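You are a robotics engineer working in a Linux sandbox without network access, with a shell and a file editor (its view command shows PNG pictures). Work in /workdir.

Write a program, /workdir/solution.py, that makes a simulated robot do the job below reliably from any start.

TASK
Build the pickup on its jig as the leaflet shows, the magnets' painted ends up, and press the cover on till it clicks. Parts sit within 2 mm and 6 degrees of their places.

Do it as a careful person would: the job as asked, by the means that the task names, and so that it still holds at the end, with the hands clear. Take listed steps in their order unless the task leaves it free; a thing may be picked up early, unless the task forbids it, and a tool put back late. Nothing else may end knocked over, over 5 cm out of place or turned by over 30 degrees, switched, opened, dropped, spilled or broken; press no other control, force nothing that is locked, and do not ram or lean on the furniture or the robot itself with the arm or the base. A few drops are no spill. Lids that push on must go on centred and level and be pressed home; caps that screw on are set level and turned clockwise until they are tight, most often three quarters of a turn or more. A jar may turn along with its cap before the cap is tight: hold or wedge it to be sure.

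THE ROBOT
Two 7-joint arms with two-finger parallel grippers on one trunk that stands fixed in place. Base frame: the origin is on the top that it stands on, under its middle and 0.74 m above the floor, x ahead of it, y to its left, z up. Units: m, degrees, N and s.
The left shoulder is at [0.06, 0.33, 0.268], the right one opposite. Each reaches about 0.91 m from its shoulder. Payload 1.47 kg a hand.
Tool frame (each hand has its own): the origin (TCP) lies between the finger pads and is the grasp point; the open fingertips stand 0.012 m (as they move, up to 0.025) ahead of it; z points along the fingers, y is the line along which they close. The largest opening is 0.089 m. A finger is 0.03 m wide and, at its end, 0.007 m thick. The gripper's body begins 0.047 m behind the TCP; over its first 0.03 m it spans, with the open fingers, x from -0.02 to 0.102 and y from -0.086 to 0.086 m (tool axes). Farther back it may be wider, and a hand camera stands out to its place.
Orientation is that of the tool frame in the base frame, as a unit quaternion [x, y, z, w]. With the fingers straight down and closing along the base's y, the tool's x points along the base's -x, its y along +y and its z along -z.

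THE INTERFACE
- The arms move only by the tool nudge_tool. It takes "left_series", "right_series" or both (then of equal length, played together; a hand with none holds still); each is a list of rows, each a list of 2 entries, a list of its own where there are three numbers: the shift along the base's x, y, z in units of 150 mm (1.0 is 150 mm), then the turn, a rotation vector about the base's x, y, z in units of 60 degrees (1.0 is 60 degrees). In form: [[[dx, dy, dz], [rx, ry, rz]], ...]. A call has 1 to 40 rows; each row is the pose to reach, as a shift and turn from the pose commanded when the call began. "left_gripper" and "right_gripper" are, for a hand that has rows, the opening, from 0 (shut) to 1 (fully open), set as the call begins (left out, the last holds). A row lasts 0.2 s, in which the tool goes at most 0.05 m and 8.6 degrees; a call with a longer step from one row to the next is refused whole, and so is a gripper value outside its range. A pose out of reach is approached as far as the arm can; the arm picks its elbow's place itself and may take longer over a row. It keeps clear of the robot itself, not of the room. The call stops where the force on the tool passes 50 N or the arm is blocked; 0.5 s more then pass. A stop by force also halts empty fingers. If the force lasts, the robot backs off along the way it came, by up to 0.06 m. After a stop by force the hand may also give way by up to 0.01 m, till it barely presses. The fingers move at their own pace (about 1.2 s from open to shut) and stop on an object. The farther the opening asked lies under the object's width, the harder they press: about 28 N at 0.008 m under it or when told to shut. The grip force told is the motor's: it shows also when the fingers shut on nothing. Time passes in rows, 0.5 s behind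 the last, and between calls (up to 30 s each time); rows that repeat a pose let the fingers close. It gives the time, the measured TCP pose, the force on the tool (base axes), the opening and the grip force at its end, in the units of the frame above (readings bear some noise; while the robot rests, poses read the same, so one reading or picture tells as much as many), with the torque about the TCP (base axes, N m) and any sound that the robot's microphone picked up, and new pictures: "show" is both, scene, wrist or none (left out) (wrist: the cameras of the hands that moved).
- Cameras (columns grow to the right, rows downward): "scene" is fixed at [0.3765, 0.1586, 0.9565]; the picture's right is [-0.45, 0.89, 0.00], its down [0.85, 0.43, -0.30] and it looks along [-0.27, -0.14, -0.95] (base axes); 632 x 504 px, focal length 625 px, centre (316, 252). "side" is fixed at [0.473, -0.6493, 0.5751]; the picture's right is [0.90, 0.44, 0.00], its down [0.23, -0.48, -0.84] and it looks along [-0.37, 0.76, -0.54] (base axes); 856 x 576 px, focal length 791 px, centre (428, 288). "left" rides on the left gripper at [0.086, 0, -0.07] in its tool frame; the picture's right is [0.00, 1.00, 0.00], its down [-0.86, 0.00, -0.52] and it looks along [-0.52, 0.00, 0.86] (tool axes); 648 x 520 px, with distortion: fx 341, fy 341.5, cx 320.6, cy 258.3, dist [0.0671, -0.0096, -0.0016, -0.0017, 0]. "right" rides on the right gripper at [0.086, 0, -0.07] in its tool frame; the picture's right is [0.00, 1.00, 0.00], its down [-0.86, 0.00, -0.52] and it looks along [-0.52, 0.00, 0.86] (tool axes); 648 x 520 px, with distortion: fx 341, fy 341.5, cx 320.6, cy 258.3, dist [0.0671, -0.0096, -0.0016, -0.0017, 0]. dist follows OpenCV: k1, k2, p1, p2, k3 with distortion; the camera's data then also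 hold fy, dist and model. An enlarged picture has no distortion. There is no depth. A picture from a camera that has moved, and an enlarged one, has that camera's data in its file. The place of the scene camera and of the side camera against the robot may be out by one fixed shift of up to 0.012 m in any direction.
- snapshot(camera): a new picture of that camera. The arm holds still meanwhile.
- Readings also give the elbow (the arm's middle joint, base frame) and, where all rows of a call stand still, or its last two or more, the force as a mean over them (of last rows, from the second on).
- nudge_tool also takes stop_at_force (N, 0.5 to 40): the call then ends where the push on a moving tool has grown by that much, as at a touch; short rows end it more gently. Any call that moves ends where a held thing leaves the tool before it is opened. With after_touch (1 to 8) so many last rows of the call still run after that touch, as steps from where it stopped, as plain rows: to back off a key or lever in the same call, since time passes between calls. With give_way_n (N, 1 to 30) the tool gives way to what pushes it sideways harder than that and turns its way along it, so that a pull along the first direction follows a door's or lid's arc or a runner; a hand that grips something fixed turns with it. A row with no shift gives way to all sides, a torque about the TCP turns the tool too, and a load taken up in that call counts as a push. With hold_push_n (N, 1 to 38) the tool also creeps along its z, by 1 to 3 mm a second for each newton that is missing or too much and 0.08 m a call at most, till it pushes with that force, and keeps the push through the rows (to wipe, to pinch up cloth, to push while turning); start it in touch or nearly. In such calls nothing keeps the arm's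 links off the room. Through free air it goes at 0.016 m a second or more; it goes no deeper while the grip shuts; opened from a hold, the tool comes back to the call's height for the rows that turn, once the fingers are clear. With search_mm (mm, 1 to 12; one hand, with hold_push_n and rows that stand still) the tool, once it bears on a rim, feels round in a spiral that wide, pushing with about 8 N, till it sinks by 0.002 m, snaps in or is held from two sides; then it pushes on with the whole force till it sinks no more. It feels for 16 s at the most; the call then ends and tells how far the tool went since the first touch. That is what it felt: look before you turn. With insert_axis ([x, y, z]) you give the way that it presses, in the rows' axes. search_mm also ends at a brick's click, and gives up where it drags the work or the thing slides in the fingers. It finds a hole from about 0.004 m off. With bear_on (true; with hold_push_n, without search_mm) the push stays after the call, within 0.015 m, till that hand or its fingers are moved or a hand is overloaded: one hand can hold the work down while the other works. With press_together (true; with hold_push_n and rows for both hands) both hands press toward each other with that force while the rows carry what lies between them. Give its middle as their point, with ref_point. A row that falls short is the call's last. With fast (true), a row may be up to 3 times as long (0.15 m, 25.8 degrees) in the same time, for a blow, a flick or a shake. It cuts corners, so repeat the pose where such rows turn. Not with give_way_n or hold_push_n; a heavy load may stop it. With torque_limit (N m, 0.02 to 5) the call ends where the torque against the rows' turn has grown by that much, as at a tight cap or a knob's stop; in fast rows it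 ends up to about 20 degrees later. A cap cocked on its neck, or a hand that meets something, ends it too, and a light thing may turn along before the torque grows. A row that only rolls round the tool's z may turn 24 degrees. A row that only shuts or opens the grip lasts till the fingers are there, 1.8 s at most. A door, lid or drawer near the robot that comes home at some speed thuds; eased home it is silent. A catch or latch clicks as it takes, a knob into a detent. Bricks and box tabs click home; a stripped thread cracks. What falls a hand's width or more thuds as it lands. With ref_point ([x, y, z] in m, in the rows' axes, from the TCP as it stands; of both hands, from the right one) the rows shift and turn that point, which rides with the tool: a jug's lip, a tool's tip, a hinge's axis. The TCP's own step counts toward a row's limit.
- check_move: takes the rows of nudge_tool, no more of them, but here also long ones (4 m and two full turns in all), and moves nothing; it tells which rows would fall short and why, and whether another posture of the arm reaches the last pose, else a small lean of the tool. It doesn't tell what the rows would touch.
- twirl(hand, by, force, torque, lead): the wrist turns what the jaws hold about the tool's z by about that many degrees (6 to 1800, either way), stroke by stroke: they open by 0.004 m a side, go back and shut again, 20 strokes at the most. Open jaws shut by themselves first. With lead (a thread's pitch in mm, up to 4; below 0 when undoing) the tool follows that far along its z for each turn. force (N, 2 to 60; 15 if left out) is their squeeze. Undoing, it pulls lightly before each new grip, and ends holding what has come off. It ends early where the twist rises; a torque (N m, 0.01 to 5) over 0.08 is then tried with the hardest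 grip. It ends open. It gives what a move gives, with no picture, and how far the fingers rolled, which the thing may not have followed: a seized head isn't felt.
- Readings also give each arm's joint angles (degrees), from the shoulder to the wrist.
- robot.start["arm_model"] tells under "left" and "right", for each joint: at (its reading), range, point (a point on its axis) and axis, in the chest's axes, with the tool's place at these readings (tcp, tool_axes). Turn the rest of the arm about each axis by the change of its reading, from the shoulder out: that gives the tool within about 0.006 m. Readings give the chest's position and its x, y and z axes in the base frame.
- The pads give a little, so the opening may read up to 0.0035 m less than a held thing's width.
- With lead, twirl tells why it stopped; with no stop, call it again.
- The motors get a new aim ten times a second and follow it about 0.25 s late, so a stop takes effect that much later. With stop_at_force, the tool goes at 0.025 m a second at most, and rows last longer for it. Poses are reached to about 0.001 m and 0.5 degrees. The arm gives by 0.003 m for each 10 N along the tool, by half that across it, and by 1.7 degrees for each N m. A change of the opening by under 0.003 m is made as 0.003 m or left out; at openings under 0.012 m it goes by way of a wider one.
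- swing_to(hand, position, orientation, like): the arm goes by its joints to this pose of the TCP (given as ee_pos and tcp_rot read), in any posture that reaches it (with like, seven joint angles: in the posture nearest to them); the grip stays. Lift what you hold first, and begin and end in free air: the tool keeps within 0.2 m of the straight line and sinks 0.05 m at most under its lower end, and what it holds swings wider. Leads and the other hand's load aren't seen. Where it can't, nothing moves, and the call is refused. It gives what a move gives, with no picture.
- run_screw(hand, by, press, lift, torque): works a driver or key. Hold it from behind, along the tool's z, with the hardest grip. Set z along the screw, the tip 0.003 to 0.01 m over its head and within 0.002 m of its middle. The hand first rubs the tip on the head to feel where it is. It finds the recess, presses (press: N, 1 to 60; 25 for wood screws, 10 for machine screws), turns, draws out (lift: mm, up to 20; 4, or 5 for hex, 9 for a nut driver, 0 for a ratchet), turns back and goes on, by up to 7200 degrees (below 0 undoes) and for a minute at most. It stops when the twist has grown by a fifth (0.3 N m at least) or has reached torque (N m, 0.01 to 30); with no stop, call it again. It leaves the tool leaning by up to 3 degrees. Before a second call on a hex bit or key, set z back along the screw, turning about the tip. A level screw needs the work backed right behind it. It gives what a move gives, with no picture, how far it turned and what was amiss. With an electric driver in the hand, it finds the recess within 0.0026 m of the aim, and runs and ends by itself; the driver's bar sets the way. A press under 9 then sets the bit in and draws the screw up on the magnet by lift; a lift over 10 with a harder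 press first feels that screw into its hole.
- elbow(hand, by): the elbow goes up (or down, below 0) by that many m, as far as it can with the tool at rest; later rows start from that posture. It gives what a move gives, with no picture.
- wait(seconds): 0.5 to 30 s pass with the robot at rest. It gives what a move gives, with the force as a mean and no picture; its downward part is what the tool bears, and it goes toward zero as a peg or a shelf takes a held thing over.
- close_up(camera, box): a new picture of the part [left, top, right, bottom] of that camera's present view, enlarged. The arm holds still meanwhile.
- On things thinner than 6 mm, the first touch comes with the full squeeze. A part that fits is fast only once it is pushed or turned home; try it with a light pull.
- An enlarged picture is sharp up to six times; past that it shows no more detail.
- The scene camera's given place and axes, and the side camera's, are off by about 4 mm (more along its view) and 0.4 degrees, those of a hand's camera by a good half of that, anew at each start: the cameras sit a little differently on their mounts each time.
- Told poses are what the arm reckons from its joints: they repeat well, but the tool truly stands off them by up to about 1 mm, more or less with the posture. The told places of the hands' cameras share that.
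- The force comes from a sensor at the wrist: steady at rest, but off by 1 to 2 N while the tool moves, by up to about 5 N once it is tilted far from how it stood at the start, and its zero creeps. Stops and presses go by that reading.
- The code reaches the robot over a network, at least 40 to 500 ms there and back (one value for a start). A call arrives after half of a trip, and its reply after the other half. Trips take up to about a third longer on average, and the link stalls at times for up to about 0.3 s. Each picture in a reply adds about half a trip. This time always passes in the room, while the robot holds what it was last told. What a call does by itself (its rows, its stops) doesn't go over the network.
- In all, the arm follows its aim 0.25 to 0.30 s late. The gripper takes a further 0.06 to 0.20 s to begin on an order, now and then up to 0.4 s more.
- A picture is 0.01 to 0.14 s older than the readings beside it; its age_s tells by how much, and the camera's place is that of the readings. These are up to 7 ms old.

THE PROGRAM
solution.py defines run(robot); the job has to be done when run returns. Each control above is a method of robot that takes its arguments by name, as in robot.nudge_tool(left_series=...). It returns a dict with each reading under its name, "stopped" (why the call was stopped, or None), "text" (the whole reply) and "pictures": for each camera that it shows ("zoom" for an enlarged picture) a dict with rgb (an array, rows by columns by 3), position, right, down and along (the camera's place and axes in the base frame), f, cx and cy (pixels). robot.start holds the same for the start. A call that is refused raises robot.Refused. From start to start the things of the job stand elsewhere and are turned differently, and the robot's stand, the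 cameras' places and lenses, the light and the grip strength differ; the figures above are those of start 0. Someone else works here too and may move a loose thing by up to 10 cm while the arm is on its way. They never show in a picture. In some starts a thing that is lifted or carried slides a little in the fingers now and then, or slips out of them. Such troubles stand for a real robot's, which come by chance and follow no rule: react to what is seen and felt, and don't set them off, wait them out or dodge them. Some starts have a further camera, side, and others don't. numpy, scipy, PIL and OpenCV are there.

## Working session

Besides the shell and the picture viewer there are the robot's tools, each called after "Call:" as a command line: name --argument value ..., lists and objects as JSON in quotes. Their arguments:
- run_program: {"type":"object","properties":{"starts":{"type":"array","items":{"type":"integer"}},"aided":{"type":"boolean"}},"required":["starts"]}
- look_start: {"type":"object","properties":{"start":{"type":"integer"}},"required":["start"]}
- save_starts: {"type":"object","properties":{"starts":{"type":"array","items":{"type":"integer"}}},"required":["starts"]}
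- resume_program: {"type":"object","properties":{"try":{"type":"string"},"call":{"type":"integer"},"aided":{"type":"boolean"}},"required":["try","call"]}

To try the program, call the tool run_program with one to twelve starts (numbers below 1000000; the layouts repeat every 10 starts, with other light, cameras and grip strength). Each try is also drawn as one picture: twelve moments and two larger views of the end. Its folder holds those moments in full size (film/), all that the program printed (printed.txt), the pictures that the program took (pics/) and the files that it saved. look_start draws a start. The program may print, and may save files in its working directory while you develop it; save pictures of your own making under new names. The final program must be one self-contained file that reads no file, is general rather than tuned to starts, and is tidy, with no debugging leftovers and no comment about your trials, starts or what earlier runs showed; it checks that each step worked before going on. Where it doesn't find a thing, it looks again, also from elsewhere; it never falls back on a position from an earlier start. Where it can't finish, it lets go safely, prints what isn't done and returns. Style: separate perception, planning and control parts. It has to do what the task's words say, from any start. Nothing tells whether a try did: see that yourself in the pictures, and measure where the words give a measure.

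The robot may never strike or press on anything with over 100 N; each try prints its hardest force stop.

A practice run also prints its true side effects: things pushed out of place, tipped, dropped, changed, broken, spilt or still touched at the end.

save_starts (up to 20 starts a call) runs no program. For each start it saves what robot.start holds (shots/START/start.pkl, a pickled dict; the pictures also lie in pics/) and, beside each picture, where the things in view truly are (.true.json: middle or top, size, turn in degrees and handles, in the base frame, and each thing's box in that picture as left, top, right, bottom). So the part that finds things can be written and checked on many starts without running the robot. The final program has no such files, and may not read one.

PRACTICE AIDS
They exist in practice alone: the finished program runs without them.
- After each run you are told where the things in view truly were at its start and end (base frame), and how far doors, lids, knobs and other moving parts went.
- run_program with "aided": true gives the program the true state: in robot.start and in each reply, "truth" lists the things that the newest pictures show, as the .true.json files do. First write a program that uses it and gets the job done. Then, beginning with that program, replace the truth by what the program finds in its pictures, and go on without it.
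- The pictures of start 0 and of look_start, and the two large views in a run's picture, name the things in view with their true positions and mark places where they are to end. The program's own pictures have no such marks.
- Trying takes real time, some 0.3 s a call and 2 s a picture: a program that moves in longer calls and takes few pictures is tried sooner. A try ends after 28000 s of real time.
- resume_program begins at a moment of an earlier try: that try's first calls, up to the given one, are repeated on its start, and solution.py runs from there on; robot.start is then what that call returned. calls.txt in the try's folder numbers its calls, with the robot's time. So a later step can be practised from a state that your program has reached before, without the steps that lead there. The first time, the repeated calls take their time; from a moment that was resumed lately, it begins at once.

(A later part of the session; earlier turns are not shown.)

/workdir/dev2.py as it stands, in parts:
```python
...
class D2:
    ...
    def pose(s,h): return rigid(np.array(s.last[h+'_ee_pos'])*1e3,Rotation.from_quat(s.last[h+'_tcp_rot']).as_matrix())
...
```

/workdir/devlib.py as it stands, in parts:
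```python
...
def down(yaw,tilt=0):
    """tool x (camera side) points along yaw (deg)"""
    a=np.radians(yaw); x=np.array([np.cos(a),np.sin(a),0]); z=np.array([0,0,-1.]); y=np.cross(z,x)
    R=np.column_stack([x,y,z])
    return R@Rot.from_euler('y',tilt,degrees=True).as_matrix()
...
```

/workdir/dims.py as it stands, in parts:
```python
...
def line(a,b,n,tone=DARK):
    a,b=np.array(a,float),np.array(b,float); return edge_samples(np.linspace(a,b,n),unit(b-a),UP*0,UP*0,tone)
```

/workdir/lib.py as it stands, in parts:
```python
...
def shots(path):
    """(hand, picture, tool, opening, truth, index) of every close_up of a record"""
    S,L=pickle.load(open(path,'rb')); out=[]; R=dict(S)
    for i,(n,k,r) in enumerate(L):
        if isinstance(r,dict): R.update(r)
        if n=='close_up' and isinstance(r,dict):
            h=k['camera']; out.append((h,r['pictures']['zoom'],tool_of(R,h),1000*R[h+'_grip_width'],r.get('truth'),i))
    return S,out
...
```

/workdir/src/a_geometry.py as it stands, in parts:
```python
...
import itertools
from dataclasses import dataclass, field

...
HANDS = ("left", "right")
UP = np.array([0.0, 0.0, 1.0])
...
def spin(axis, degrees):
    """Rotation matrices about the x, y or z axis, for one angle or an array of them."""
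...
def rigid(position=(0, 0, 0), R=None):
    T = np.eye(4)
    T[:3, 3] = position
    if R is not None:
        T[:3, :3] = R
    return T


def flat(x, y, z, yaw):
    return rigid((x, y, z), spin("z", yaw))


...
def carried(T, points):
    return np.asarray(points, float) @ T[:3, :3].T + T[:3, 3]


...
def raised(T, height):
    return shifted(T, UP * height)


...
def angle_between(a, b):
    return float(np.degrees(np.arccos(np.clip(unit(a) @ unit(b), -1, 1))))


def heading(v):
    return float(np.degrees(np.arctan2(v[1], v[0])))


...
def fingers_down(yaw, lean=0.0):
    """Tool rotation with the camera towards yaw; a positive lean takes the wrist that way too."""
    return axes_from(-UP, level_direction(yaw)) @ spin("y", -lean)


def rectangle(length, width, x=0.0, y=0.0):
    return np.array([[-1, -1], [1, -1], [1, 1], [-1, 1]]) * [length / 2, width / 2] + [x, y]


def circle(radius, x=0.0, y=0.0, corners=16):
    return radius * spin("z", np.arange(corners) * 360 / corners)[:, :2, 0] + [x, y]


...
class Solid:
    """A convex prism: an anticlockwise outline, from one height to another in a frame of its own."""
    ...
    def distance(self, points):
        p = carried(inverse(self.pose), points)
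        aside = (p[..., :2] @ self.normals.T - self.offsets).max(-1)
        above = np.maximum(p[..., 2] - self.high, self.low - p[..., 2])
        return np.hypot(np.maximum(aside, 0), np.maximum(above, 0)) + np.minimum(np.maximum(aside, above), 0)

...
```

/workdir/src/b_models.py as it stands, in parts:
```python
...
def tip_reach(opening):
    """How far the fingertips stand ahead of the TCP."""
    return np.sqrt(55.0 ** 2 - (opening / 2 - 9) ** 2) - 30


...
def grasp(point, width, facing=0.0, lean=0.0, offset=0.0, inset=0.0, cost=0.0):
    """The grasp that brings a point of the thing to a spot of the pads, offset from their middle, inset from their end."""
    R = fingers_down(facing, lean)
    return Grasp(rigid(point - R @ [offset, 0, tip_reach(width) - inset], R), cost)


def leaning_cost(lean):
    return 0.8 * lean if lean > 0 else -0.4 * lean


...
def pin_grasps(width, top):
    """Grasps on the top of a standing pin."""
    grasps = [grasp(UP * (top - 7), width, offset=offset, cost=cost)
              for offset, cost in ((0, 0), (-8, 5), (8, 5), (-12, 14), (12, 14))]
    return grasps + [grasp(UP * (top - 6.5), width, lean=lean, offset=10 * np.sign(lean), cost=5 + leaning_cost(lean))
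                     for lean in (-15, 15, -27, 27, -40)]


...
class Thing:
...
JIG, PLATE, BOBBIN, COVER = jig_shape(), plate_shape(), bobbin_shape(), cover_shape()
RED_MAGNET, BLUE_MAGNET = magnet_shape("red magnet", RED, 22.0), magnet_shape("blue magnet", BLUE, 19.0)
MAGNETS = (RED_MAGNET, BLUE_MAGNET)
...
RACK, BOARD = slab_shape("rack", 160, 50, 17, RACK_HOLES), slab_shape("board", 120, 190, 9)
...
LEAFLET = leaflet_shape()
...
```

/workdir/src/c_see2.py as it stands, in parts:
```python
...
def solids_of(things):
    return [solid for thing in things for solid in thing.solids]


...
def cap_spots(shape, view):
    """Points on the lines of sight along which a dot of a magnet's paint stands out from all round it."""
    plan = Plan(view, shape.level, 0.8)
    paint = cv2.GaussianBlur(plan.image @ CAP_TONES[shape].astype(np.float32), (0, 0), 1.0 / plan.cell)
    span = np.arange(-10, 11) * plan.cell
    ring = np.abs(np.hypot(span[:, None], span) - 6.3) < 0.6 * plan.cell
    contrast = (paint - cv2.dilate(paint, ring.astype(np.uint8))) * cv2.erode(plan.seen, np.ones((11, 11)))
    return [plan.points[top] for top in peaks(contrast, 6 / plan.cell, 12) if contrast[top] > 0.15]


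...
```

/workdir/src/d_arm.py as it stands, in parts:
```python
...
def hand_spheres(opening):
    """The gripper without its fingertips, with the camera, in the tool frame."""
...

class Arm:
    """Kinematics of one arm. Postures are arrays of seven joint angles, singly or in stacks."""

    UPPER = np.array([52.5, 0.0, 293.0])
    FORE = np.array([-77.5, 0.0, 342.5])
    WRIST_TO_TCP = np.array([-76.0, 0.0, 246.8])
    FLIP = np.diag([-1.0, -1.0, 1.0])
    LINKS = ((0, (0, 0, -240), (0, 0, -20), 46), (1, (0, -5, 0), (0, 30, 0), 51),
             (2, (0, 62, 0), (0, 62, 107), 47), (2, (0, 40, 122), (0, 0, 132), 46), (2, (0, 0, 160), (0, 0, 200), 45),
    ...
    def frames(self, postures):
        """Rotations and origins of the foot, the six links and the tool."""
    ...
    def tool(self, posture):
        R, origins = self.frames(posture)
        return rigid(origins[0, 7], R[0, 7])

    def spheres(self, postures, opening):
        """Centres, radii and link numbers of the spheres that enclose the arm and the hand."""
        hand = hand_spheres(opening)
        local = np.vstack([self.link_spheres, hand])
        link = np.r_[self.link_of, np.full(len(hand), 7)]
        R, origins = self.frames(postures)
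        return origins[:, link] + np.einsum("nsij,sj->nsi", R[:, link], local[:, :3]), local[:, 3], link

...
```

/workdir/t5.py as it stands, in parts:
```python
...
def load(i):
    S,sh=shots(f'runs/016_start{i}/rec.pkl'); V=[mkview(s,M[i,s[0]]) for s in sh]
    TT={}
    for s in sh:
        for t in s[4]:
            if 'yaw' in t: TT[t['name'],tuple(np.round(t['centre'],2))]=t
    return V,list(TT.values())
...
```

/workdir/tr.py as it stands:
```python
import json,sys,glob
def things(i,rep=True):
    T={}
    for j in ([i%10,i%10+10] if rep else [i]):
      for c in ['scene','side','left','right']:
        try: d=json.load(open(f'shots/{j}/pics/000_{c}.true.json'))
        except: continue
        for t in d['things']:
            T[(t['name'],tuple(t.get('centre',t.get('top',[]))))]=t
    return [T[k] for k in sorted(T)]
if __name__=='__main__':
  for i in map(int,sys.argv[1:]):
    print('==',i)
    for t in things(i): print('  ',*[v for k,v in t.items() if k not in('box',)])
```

View /workdir/pics/a.png

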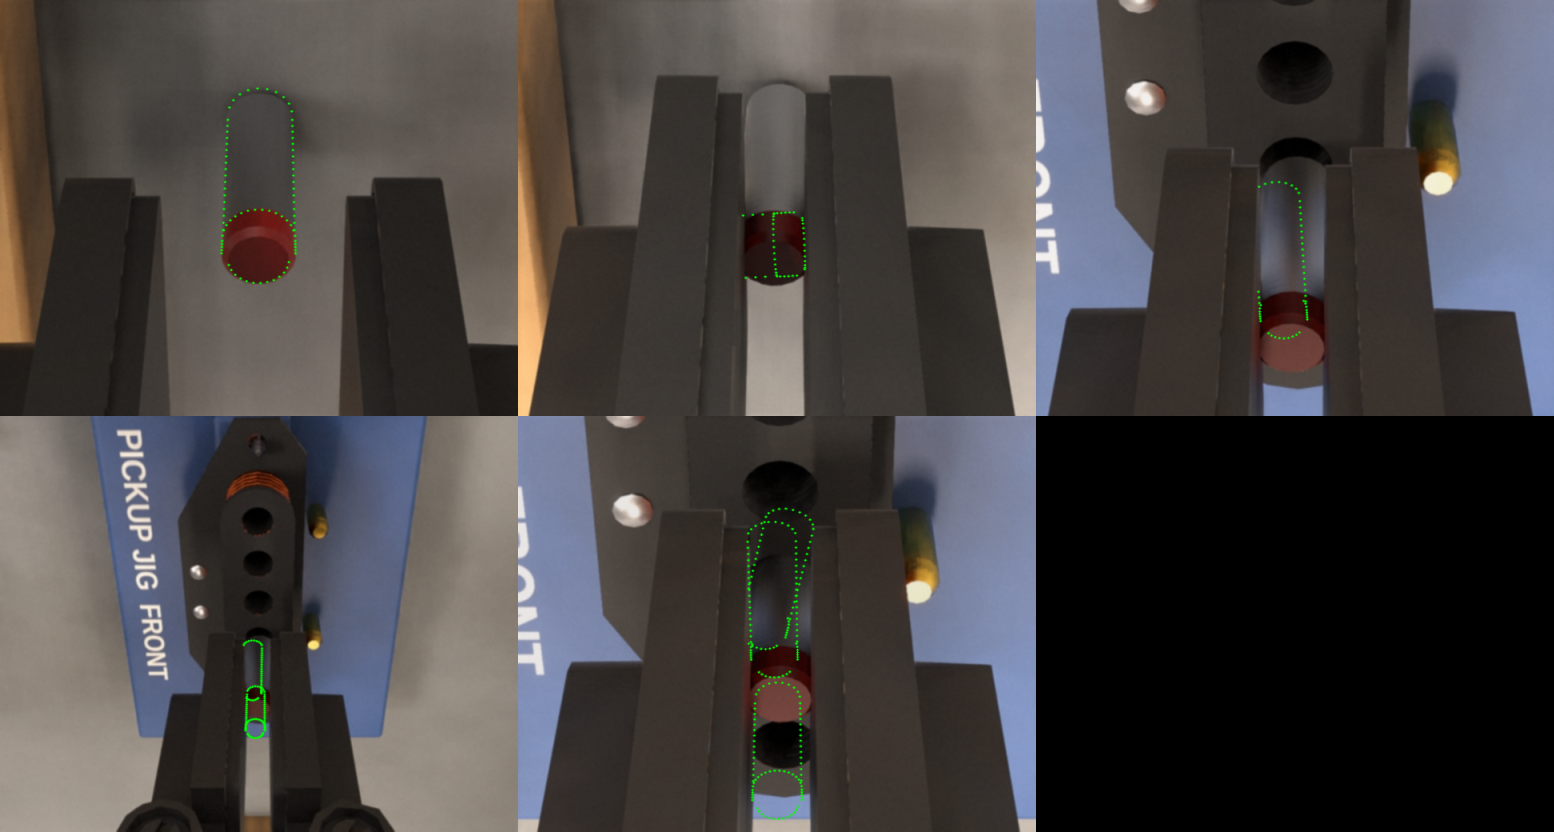

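```bash
cd /workdir && sed -i 's/if contrast\[top\] > 0.15\]/if contrast[top] > 0.36]/' src/c_see2.py && cat > src/e_plan.py <<'E'


# ======================================================================================
# Planning: which hand takes a thing, how, in which posture and by which way
# ======================================================================================

TRUNK = [Solid(circle(46), 0, 92), Solid(rectangle(186, 50, x=-22), 92, 112),
         Solid(circle(20), 0, 700, rigid((-15, 0, 110), spin("y", -14)))]
# What the cameras don't look at stays out of bounds: the room beyond the bench, and the neighbours' places.
OUT_OF_BOUNDS = [Solid(rectangle(400, 3000, x=x), 0, 2000) for x in (-460, 810)]
OUT_OF_BOUNDS += [Solid(rectangle(3000, 800, y=y), 0, 300) for y in (-1060, 1060)]
OUT_OF_BOUNDS += [Solid(rectangle(3000, 400, y=y), 0, 2000) for y in (-1080, 1080)]
PARKED = np.array([-45.0, -10, 0, 55, 0, 110, 0])
CARRY_FLOOR = 56.0  # no part of a travelling hand or its load comes lower


def other_hand(hand):
    return HANDS[1 - HANDS.index(hand)]


def finger_points(width, opening):
    """Points that fill the room that the fingertips take up as they close from an opening to a width."""
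    across = np.linspace(width / 2, opening / 2 + 7, 4)
    blades = list(itertools.product(np.linspace(-15, 15, 11), across, (0, -6, -12, -19, -26)))
    bosses = list(itertools.product((-8, -3, 3, 8), [opening / 2 + 13], (-8, -14, -20, -26)))
    points = np.array(blades + bosses) + [0, 0, tip_reach(width)]
    return np.vstack([points, points * [1, -1, 1]])


def shortfall(value, wanted):
    return np.maximum(wanted - value, 0)


def between(start, goal, step):
    """Postures on the straight way from one to another."""
    return np.linspace(start, goal, int(np.abs(goal - start).max() / step) + 2)


@dataclass(eq=False)
class Option:
    """A pose in which a hand could do a piece of work."""
    hand: str
    tool: np.ndarray
    cost: float
    grasp: Grasp = None
    posture: np.ndarray = None


def viewpoints(centre, distance, yaws, mounts):
    """Options for looking at a point past the fingers, the more nearly from above the better."""
    options = []
    for hand, yaw, lean in itertools.product(HANDS, yaws, (-16, -34, 2, -48)):
        R = fingers_down(yaw, lean)
        eye = centre - distance * R @ spin("y", -16) @ UP
        options.append(Option(hand, rigid(eye - R @ mounts[hand][:3, 3], R), 1.5 * abs(lean + 16)))
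    return options


def hovering(tool, opening):
    """The pose above a tool pose at which the hand is free to travel."""
    spheres = np.vstack([hand_spheres(opening), LOAD_SPHERE])
    return raised(tool, max(CARRY_FLOOR + 10 - (carried(tool, spheres[:, :3])[:, 2] - spheres[:, 3]).min(), 0))


class Planner:
    """Ranks poses and postures by their distance from the robot itself, its limits and the room, and finds ways."""

    def __init__(self, start):
        self.arms = {hand: Arm(start, hand) for hand in HANDS}
        self.chance = np.random.default_rng(0)

    def hand_cost(self, tool, width, opening, room):
        """The cost of a tool pose's nearness to things; infinite if the hand would touch one."""
        tips, spheres = carried(tool, finger_points(width, opening)), hand_spheres(opening)
        centres, radii = carried(tool, spheres[:, :3]), spheres[:, 3]
        near = [solid for solid in room + TRUNK if solid.distance(tool[:3, 3]) < 200]
        finger_room = min([solid.distance(tips).min() for solid in near if solid.distance(tool[:3, 3]) < 70], default=99)
        hand_room = min([(solid.distance(centres) - radii).min() for solid in near] + [(centres[:, 2] - radii).min()])
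        if tips[:, 2].min() < 0.2 or finger_room < 0.2 or hand_room < 0:
            return np.inf
        return 1.5 * shortfall(finger_room, 5) ** 2 + 2 * shortfall(hand_room, 15)

    def robot_room(self, hand, centres, radii, link, idle):
        """How near each of a stack of arms comes to itself, to the other arm in the posture idle, and to the trunk."""
        i, j = np.nonzero((link[:, None] - link >= 3) & (link[:, None] >= 5))
        own = (np.linalg.norm(centres[:, i] - centres[:, j], axis=2) - radii[i] - radii[j]).min(1)
        outer = link >= 3
        idle_centres, idle_radii, _ = self.arms[other_hand(hand)].spheres(idle, 40.0)
        apart = cdist(centres[:, outer].reshape(-1, 3), idle_centres[0]) - idle_radii
        other = (apart.min(1).reshape(len(centres), -1) - radii[outer]).min(1)
        trunk = np.min([(solid.distance(centres[:, outer]) - radii[outer]).min(1) for solid in TRUNK], 0)
        return np.column_stack([own, other, trunk])

    def posture_costs(self, hand, postures, opening, room):
        arm = self.arms[hand]
        centres, radii, link = arm.spheres(postures, opening)
        robot = self.robot_room(hand, centres, radii, link, PARKED).min(1)
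        links = (link >= 2) & (link < 7)
        clear = np.min([(solid.distance(centres[:, links]) - radii[links]).min(1) for solid in room if solid.high > 60]
                       + [(centres[:, links, 2] - radii[links]).min(1) - 30], 0)
        margin, elbow, wrist = arm.margin(postures), postures[:, 3], np.abs(postures[:, 5])
        costs = (0.06 * shortfall(robot, 50) ** 2 + 0.03 * shortfall(clear, 50) ** 2 + 0.1 * shortfall(margin, 25) ** 2
                 + 0.05 * shortfall(elbow, 65) ** 2 + 0.05 * shortfall(wrist, 25) ** 2
                 + 0.04 * np.abs(postures[:, [2, 4]]).sum(1))
        return np.where((robot > 3) & (clear > 5) & (margin > 3) & (elbow > 32), costs, np.inf)

    def ranked(self, options, now, width, opening, room):
        """Yields the options that the robot can take up, each with a posture, cheapest first.

        now: the present posture of each arm; a long way from there counts against an option.
        """
        order = itertools.count()
        queue = [(option.cost, next(order), False, option) for option in options if np.isfinite(option.cost)]
        heapq.heapify(queue)
        while queue:
            cost, _, is_clear, option = heapq.heappop(queue)
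            if option.posture is not None:
                yield option
            elif not is_clear:
                cost += self.hand_cost(option.tool, width, opening, room)
                if np.isfinite(cost):
                    heapq.heappush(queue, (cost, next(order), True, option))
            else:
                for extra, posture in self.best_postures(option, now[option.hand], opening, room):
                    heapq.heappush(queue, (cost + extra, next(order), True, replace(option, cost=cost + extra, posture=posture)))

    def best_postures(self, option, now, opening, room):
        """Yields (cost, posture) for a few unlike postures that reach an option's pose."""
        postures = self.arms[option.hand].postures(option.tool, 6.0)
        if len(postures):
            way = np.abs(postures - now)
            costs = self.posture_costs(option.hand, postures, opening, room) + 0.015 * way.sum(1) + 12 * (way.max(1) > 35)
            for _ in range(3):
                best = costs.argmin()
                if np.isfinite(costs[best]):
                    yield costs[best], postures[best]
                costs[np.abs(postures - postures[best]).max(1) < 40] = np.inf

    def leeway(self, hand, postures, opening, room, idle):
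        """For each posture: the room to the robot's own parts, to each tall thing, and to the floor of travel."""
        centres, radii, link = self.arms[hand].spheres(postures, opening, loaded=True)
        moving = link >= 2
        return np.column_stack([self.robot_room(hand, centres, radii, link, idle),
                                *[(solid.distance(centres[:, moving]) - radii[moving]).min(1) for solid in room if solid.high > 60],
                                (centres[:, moving, 2] - radii[moving]).min(1) - CARRY_FLOOR])

    def route(self, hand, start, goal, opening, room, idle, berth=25.0):
        """Postures that lead from one to another by straight joint moves with a wide berth, or None."""
        ends = self.leeway(hand, np.array([start, goal]), opening, room, idle).min(0)
        wanted = np.minimum(ends - 2, np.r_[np.full(len(ends) - 1, berth), 0])

        def clear_share(a, b):
            clear = (self.leeway(hand, between(a, b, 2.5), opening, room, idle) >= wanted).all(1)
            return 1.0 if clear.all() else max(clear.argmin() - 1, 0) / len(clear)

        path = [start, goal] if clear_share(start, goal) == 1 else self.explore(hand, start, goal, clear_share)
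        if path is None:
            return None
        route = [start]
        while len(path) > 1:
            farthest = next(k for k in range(len(path) - 1, 0, -1) if k == 1 or clear_share(path[0], path[k]) == 1)
            route.append(path[farthest])
            path = path[farthest:]
        return [leg for a, b in zip(route, route[1:]) for leg in self.legs(hand, a, b)]

    def explore(self, hand, start, goal, clear_share):
        """Grows a tree of clear moves from either end until the two meet."""
        limits = self.arms[hand].limits + [8, -8]
        trees = [[[start]], [[goal]]]

        def grow(tree, towards):
            branch = min(tree, key=lambda path: np.abs(path[-1] - towards)[:6].sum())
            share = clear_share(branch[-1], towards)
            tree.append(branch + [branch[-1] + share * (towards - branch[-1])])
            return tree[-1], share == 1

        for turn in range(300):
            centre = start + self.chance.random() * (goal - start)
            sample = np.clip(centre + self.chance.normal(0, 20 + turn / 4, 7), *limits.T)
            ours, _ = grow(trees[turn % 2], sample)
            theirs, met = grow(trees[1 - turn % 2], ours[-1])
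            if met:
                return (ours + theirs[-2::-1])[::-1 if turn % 2 else 1]
        return None

    def legs(self, hand, start, goal):
        """A joint move cut into pieces, in each of which the tool keeps near a straight line."""
        for count in range(1, 9):
            postures = np.linspace(start, goal, 2 * count + 1)
            points = self.arms[hand].frames(postures)[1][:, 7]
            bulge = np.linalg.norm(points[1::2] - (points[:-1:2] + points[2::2]) / 2, axis=1)
            if bulge.max() < 60 and np.abs(goal - start)[:6].max() < 90 * count:
                break
        return list(postures[2::2])
E
python3 - <<'E'
s=open('/workdir/src/d_arm.py').read()
s=s.replace('''    def spheres(self, postures, opening):
        """Centres, radii and link numbers of the spheres that enclose the arm and the hand."""
        hand = hand_spheres(opening)
''','''    def spheres(self, postures, opening, loaded=False):
        """Centres, radii and link numbers of the spheres that enclose the arm, the hand and, if asked, its load."""
        hand = np.vstack([hand_spheres(opening)] + [LOAD_SPHERE] * loaded)
''')
s=s.replace('''class Arm:''','''LOAD_SPHERE = np.array([0.0, 0, 10, 45])


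class Arm:''')
open('/workdir/src/d_arm.py','w').write(s)
s=open('/workdir/src/a_geometry.py').read()
s=s.replace("import dataclass, field","import dataclass, field, replace")
open('/workdir/src/a_geometry.py','w').write(s)
E
cat > plantest.py <<'E'
exec(open('/workdir/lib.py').read())
from tr import things
S=pickle.load(open('shots/4/start.pkl','rb')); P=Planner(S)
SH={'copper base plate':PLATE,'wound bobbin':BOBBIN,'pickup cover':COVER,'pickup jig':JIG,'magnet rack':RACK,'pickup parts board':BOARD,'red-tipped pole magnet':RED_MAGNET,'blue-tipped pole magnet':BLUE_MAGNET,'pickup leaflet':LEAFLET}
def world(i):
    W=[]; TT=[t for s in shots(f'runs/016_start{i}/rec.pkl')[1] for t in s[4]]
    ry=[t['yaw'] for t in TT if t['name']=='magnet rack'][0]
    for t in TT:
        if t['name'] not in SH: continue
        s=SH[t['name']]; c=np.array(t['centre'])*1e3; T=flat(c[0],c[1],max(0,t['foot_top_z'][0]*1e3),ry if s in MAGNETS else t['yaw'])
        if s is COVER: T[2,3]=c[2]-7
        if s in(PLATE,BOBBIN): T=T@rigid((0,4,0))
        if s is LEAFLET: T=T@rigid((0,-96,0))
        if s in MAGNETS and t['tilt']>45: T[2,3]=-10
        if not any(w.shape is s and np.linalg.norm(w.pose[:3,3]-T[:3,3])<3 for w in W): W.append(Thing(s,T))
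    return W
if __name__=='__main__':
 WS=[world(i) for i in range(10)]
 for pk in eval(sys.argv[1]):
  PARKED=np.array(pk,float); c,r,l=P.arms['right'].spheres(PARKED,40); print('PARK',PARKED,P.arms['right'].tool(PARKED)[:3,3],(c[0]-r[:,None]).min(0),(c[0]+r[:,None]).max(0))
  now={h:np.array([60,0,0,140,0,50,0]) for h in HANDS}; tot=[]
  for i,W in enumerate(WS):
    for t in W:
        if not t.shape.grasps or t.pose[2,3]<0: continue
        room=solids_of(w for w in W if w is not t)+OUT_OF_BOUNDS; t0=time.time()
        opts=[Option(h,t.pose@flat(0,0,0,a)@g.tool,g.cost,g) for g in t.shape.grasps for a in t.shape.turns for h in HANDS]
        s=next(P.ranked(opts,now,t.shape.width,t.shape.width+(7 if t.shape in MAGNETS else 10),room),None)
        if s is None: print(i,t.shape.name,t.pose[:3,3],'NONE'); continue
        tot.append(s.cost)
        if s.cost>50: print(i,t.shape.name,t.pose[:3,3],s.hand,round(s.cost),'g',round(s.grasp.cost),'lean',round(angle_between(s.tool[:3,2],-UP)),'yaw',round(heading(s.tool[:3,0])),s.posture.round(),round(time.time()-t0,1))
  print('mean',np.mean(tot))
E
time python3 plantest.py "[[-45,-10,0,55,0,110,0],[150,35,120,75,0,60,0]]"
```

```text
PARK [-45. -10.   0.  55.   0. 110.   0.] [ 315.57 -585.42  671.09] [ -21.28 -649.38  -18.  ] [ 379.54 -225.9   936.77]
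0 bobbin [ 111.76 -238.8     9.  ] left 100 g 22 lean 36 yaw 162 [  54.   53.   28.   78.    8.   73. -126.] 0.7
0 cover [  23. -140.    6.] left 54 g 15 lean 12 yaw -77 [ 28.  36.  65. 132. -67.  38.  66.] 1.0
0 blue magnet [ 93. 198.   0.] left 108 g 14 lean 0 yaw 0 [125. -13. -35. 167. 162. -25. -72.] 0.8
1 base plate [120.    20.14  17.  ] right 138 g 22 lean 36 yaw -88 [135.  42. -56. 116.  25.  78. 150.] 0.1
1 blue magnet [ 103. -237.    0.] left 52 g 27 lean 27 yaw 75 [118.  31. -31. 120.  79.  21.  96.] 4.7
1 blue magnet [ 208. -401.    0.] right 51 g 14 lean 0 yaw 0 [  61.  -18.  -71.  162.  144.  -29. -156.] 1.1
1 red magnet [ 144. -406.    0.] right 71 g 27 lean 27 yaw 0 [  49.   49.  -84.  156. -139.  -52.  102.] 1.2
1 blue magnet [ 134. -431.    0.] right 52 g 16 lean 27 yaw -165 [-41.  13.  29. 157. 151. -40.   0.] 3.0
2 red magnet [ 206. -209.    0.] left 53 g 14 lean 0 yaw 0 [ 76.  32.  -3. 106.   2.  42.  72.] 1.1
3 blue magnet [ 177. -316.   10.] left 54 g 27 lean 27 yaw 30 [ 43.  53.  39.  87.  -5.  43. 102.] 3.4
5 base plate [119.99  53.79  17.  ] right 61 g 14 lean 24 yaw -93 [  19.   50.   71.  119.  -45.   78. -150.] 0.1
5 blue magnet [ 153. -347.    0.] NONE
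5 red magnet [ 214. -308.    0.] right 58 g 21 lean 40 yaw 179 [  92.  -32.  -94.  155.  -27.   70. -150.] 0.8
5 blue magnet [ 139. -381.    0.] right 64 g 27 lean 27 yaw -31 [  31.   34.  -74.  156. -145.  -48.  132.] 2.4
7 blue magnet [ 205. -286.    0.] right 60 g 14 lean 0 yaw -21 [  85.  -14.  -59.  163.  153.  -27. -108.] 0.7
8 base plate [109.99  24.72  17.  ] right 103 g 22 lean 36 yaw -94 [  26.   53.   66.  113.  -39.   88. -150.] 0.2
8 blue magnet [ 177. -344.   10.] left 50 g 16 lean 27 yaw -120 [ 43.  53.  41.  93. -22.  26. -36.] 5.7
8 blue magnet [ 137. -409.    0.] right 58 g 27 lean 27 yaw 0 [  46.   43.  -81.  156. -144.  -47.  108.] 2.8
9 blue magnet [ 208. -333.    0.] right 85 g 21 lean 40 yaw 180 [ 92.  35. -86. 155.  32.  72. 150.] 0.9
9 blue magnet [ 145. -268.    0.] right 148 g 17 lean 15 yaw 0 [ 116.  -23.  -82.  164.  155.  -35. -120.] 1.2
9 blue magnet [ 141. -247.    0.] left 73 g 27 lean 27 yaw 0 [39. 51. 44. 92. -8. 55. 78.] 1.5
mean 33.409168292869836
PARK [150.  35. 120.  75.   0.  60.   0.] [-153.06 -798.37  712.66] [-268.08 -808.64  -18.  ] [ 113.53 -227.52  847.56]
0 bobbin [ 111.76 -238.8     9.  ] left 100 g 22 lean 36 yaw 162 [  63.   51.   15.   78.   19.   75. -132.] 0.6
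0 cover [  23. -140.    6.] left 54 g 15 lean 12 yaw -77 [ 28.  36.  65. 132. -67.  38.  66.] 0.8
0 blue magnet [ 93. 198.   0.] right 83 g 14 lean 0 yaw 0 [ 83.  27.   4. 115.  -3.  38.  90.] 1.1
1 base plate [120.    20.14  17.  ] right 138 g 22 lean 36 yaw -88 [135.  42. -56. 116.  25.  78. 150.] 0.1
1 blue magnet [ 103. -237.    0.] left 52 g 27 lean 27 yaw 75 [118.  31. -31. 120.  79.  21.  96.] 5.7
1 blue magnet [ 208. -401.    0.] right 51 g 14 lean 0 yaw 0 [  61.  -18.  -71.  162.  144.  -29. -156.] 1.1
1 red magnet [ 144. -406.    0.] right 71 g 27 lean 27 yaw 0 [  49.   49.  -84.  156. -139.  -52.  102.] 1.4
1 blue magnet [ 134. -431.    0.] right 52 g 16 lean 27 yaw -165 [-41.  13.  29. 157. 151. -40.   0.] 3.1
2 red magnet [ 206. -209.    0.] left 53 g 14 lean 0 yaw 0 [ 76.  32.  -3. 106.   2.  42.  72.] 1.2
3 blue magnet [ 177. -316.   10.] left 52 g 27 lean 27 yaw 30 [64. 46. 11. 86. 26. 47. 84.] 5.0
5 base plate [119.99  53.79  17.  ] right 54 g 22 lean 36 yaw -93 [  29.   59.   68.  105.  -43.   94. -150.] 0.2
5 blue magnet [ 153. -347.    0.] NONE
5 blue magnet [ 139. -381.    0.] right 64 g 27 lean 27 yaw -31 [  31.   34.  -74.  156. -145.  -48.  132.] 4.0
8 base plate [109.99  24.72  17.  ] right 103 g 22 lean 36 yaw -94 [  26.   53.   66.  113.  -39.   88. -150.] 0.2
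8 blue magnet [ 137. -409.    0.] right 58 g 27 lean 27 yaw 0 [  46.   43.  -81.  156. -144.  -47.  108.] 2.5
9 blue magnet [ 208. -333.    0.] right 85 g 21 lean 40 yaw 180 [ 92.  35. -86. 155.  32.  72. 150.] 1.0
9 blue magnet [ 145. -268.    0.] left 128 g 17 lean 15 yaw 0 [78. 41. -0. 90. 18. 53. 66.] 1.6
9 blue magnet [ 141. -247.    0.] left 71 g 27 lean 27 yaw 0 [63. 42. 12. 92. 21. 57. 60.] 1.8
mean 29.000140112521574
real	5m2.106s
user	5m0.463s
sys	0m1.241s
```

```bash
cd /workdir && python3 - <<'E'
s=open('src/b_models.py').read()
s=s.replace('''    return grasps + [grasp(UP * (top - 6.5), width, lean=lean, offset=10 * np.sign(lean), cost=5 + leaning_cost(lean))
                     for lean in (-15, 15, -27, 27, -40)]
''','''    return grasps + [grasp(UP * (top - 7), width, lean=lean, offset=offset * np.sign(lean), cost=cost + leaning_cost(lean))
                     for lean in (-15, 15, -27, 27, -40) for offset, cost in ((11, 5), (14, 22))]


def side_grasps(width, top):
    """Grasps on the top end of a pin that lies with its x axis down."""
    return [grasp(UP * (top - 3.5), width, lean=-90, offset=-11.5, inset=2.6)]
''')
open('src/b_models.py','w').write(s)
E
cat > pt3.py <<'E'
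exec(open('plantest.py').read().split("if __name__")[0])
WS={i:world(i) for i in (0,2,3,5,7,9)}
cases=[(0,(93,198)),(0,(111,-238)),(2,(206,-209)),(3,(177,-316)),(5,(153,-347)),(7,(205,-286)),(9,(145,-268)),(9,(141,-247))]
now={h:np.array([60,0,0,140,0,50,0]) for h in HANDS}
for pk in eval(sys.argv[1]):
    PARKED=np.array(pk,float); c,r,l=P.arms['right'].spheres(PARKED,40); out=[]
    for i,xy in cases:
        W=WS[i]; t=min([w for w in W if w.shape.grasps],key=lambda w:np.linalg.norm(w.pose[:2,3]-xy))
        room=solids_of(w for w in W if w is not t)+OUT_OF_BOUNDS
        opts=[Option(h,t.pose@flat(0,0,0,a)@g.tool,g.cost,g) for g in t.shape.grasps for a in t.shape.turns for h in HANDS]
        s=next(P.ranked(opts,now,t.shape.width,t.shape.width+(7 if t.shape in MAGNETS else 10),room),None)
        out.append(s and s.hand[0]+str(round(s.cost))+'/'+str(round(s.grasp.cost)))
    print('PARK',PARKED,P.arms['right'].tool(PARKED)[:3,3].round(),(c[0]-r[:,None]).min(0).round(),(c[0]+r[:,None]).max(0).round(),out,flush=True)
E
(python3 pt3.py "[[150,35,120,75,0,60,0],[150,-15,0,40,0,110,0],[120,-30,0,40,0,110,0]]" & python3 pt3.py "[[-90,10,0,45,0,110,0],[90,-30,0,40,0,110,0],[-130,10,0,45,0,110,0]]"; wait)
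```

```text
PARK [150.  35. 120.  75.   0.  60.   0.] [-153. -798.  713.] [-268. -809.  -18.] [ 114. -228.  848.] ['r73/28', 'l100/22', 'l50/28', 'l53/27', 'r102/44', 'l45/14', 'l79/44', 'l76/27']
PARK [-90.  10.   0.  45.   0. 110.   0.] [  60. -806.  589.] [ -38. -902.  -18.] [ 169. -279.  869.] ['r73/28', 'l100/22', 'l53/14', 'l54/27', 'r102/44', 'r60/14', 'l79/44', 'l77/27']
PARK [150. -15.   0.  40.   0. 110.   0.] [-180. -191.  787.] [-216. -444.  -18.] [ 166. -148. 1004.] ['r73/28', 'l100/22', 'l50/28', 'l53/27', 'r102/44', 'l45/14', 'l79/44', 'l76/27']
PARK [ 90. -30.   0.  40.   0. 110.   0.] [  60. -196.  841.] [ -49. -529.  -18.] [ 158. -188. 1007.] ['r73/28', 'l100/22', 'l50/28', 'l53/27', 'r102/44', 'l44/14', 'l79/44', 'l76/27']
PARK [120. -30.   0.  40.   0. 110.   0.] [  -7. -214.  841.] [ -47. -511.  -18.] [ 220. -193. 1007.] ['r73/28', 'l100/22', 'l50/28', 'l53/27', 'r102/44', 'l45/14', 'l79/44', 'l76/27']
PARK [-130.   10.    0.   45.    0.  110.    0.] [-246. -694.  589.] [-318. -776.  -18.] [ 155. -276.  869.] ['r73/28', 'l100/22', 'l50/28', 'l53/27', 'r102/44', 'l45/14', 'l79/44', 'l76/27']
```

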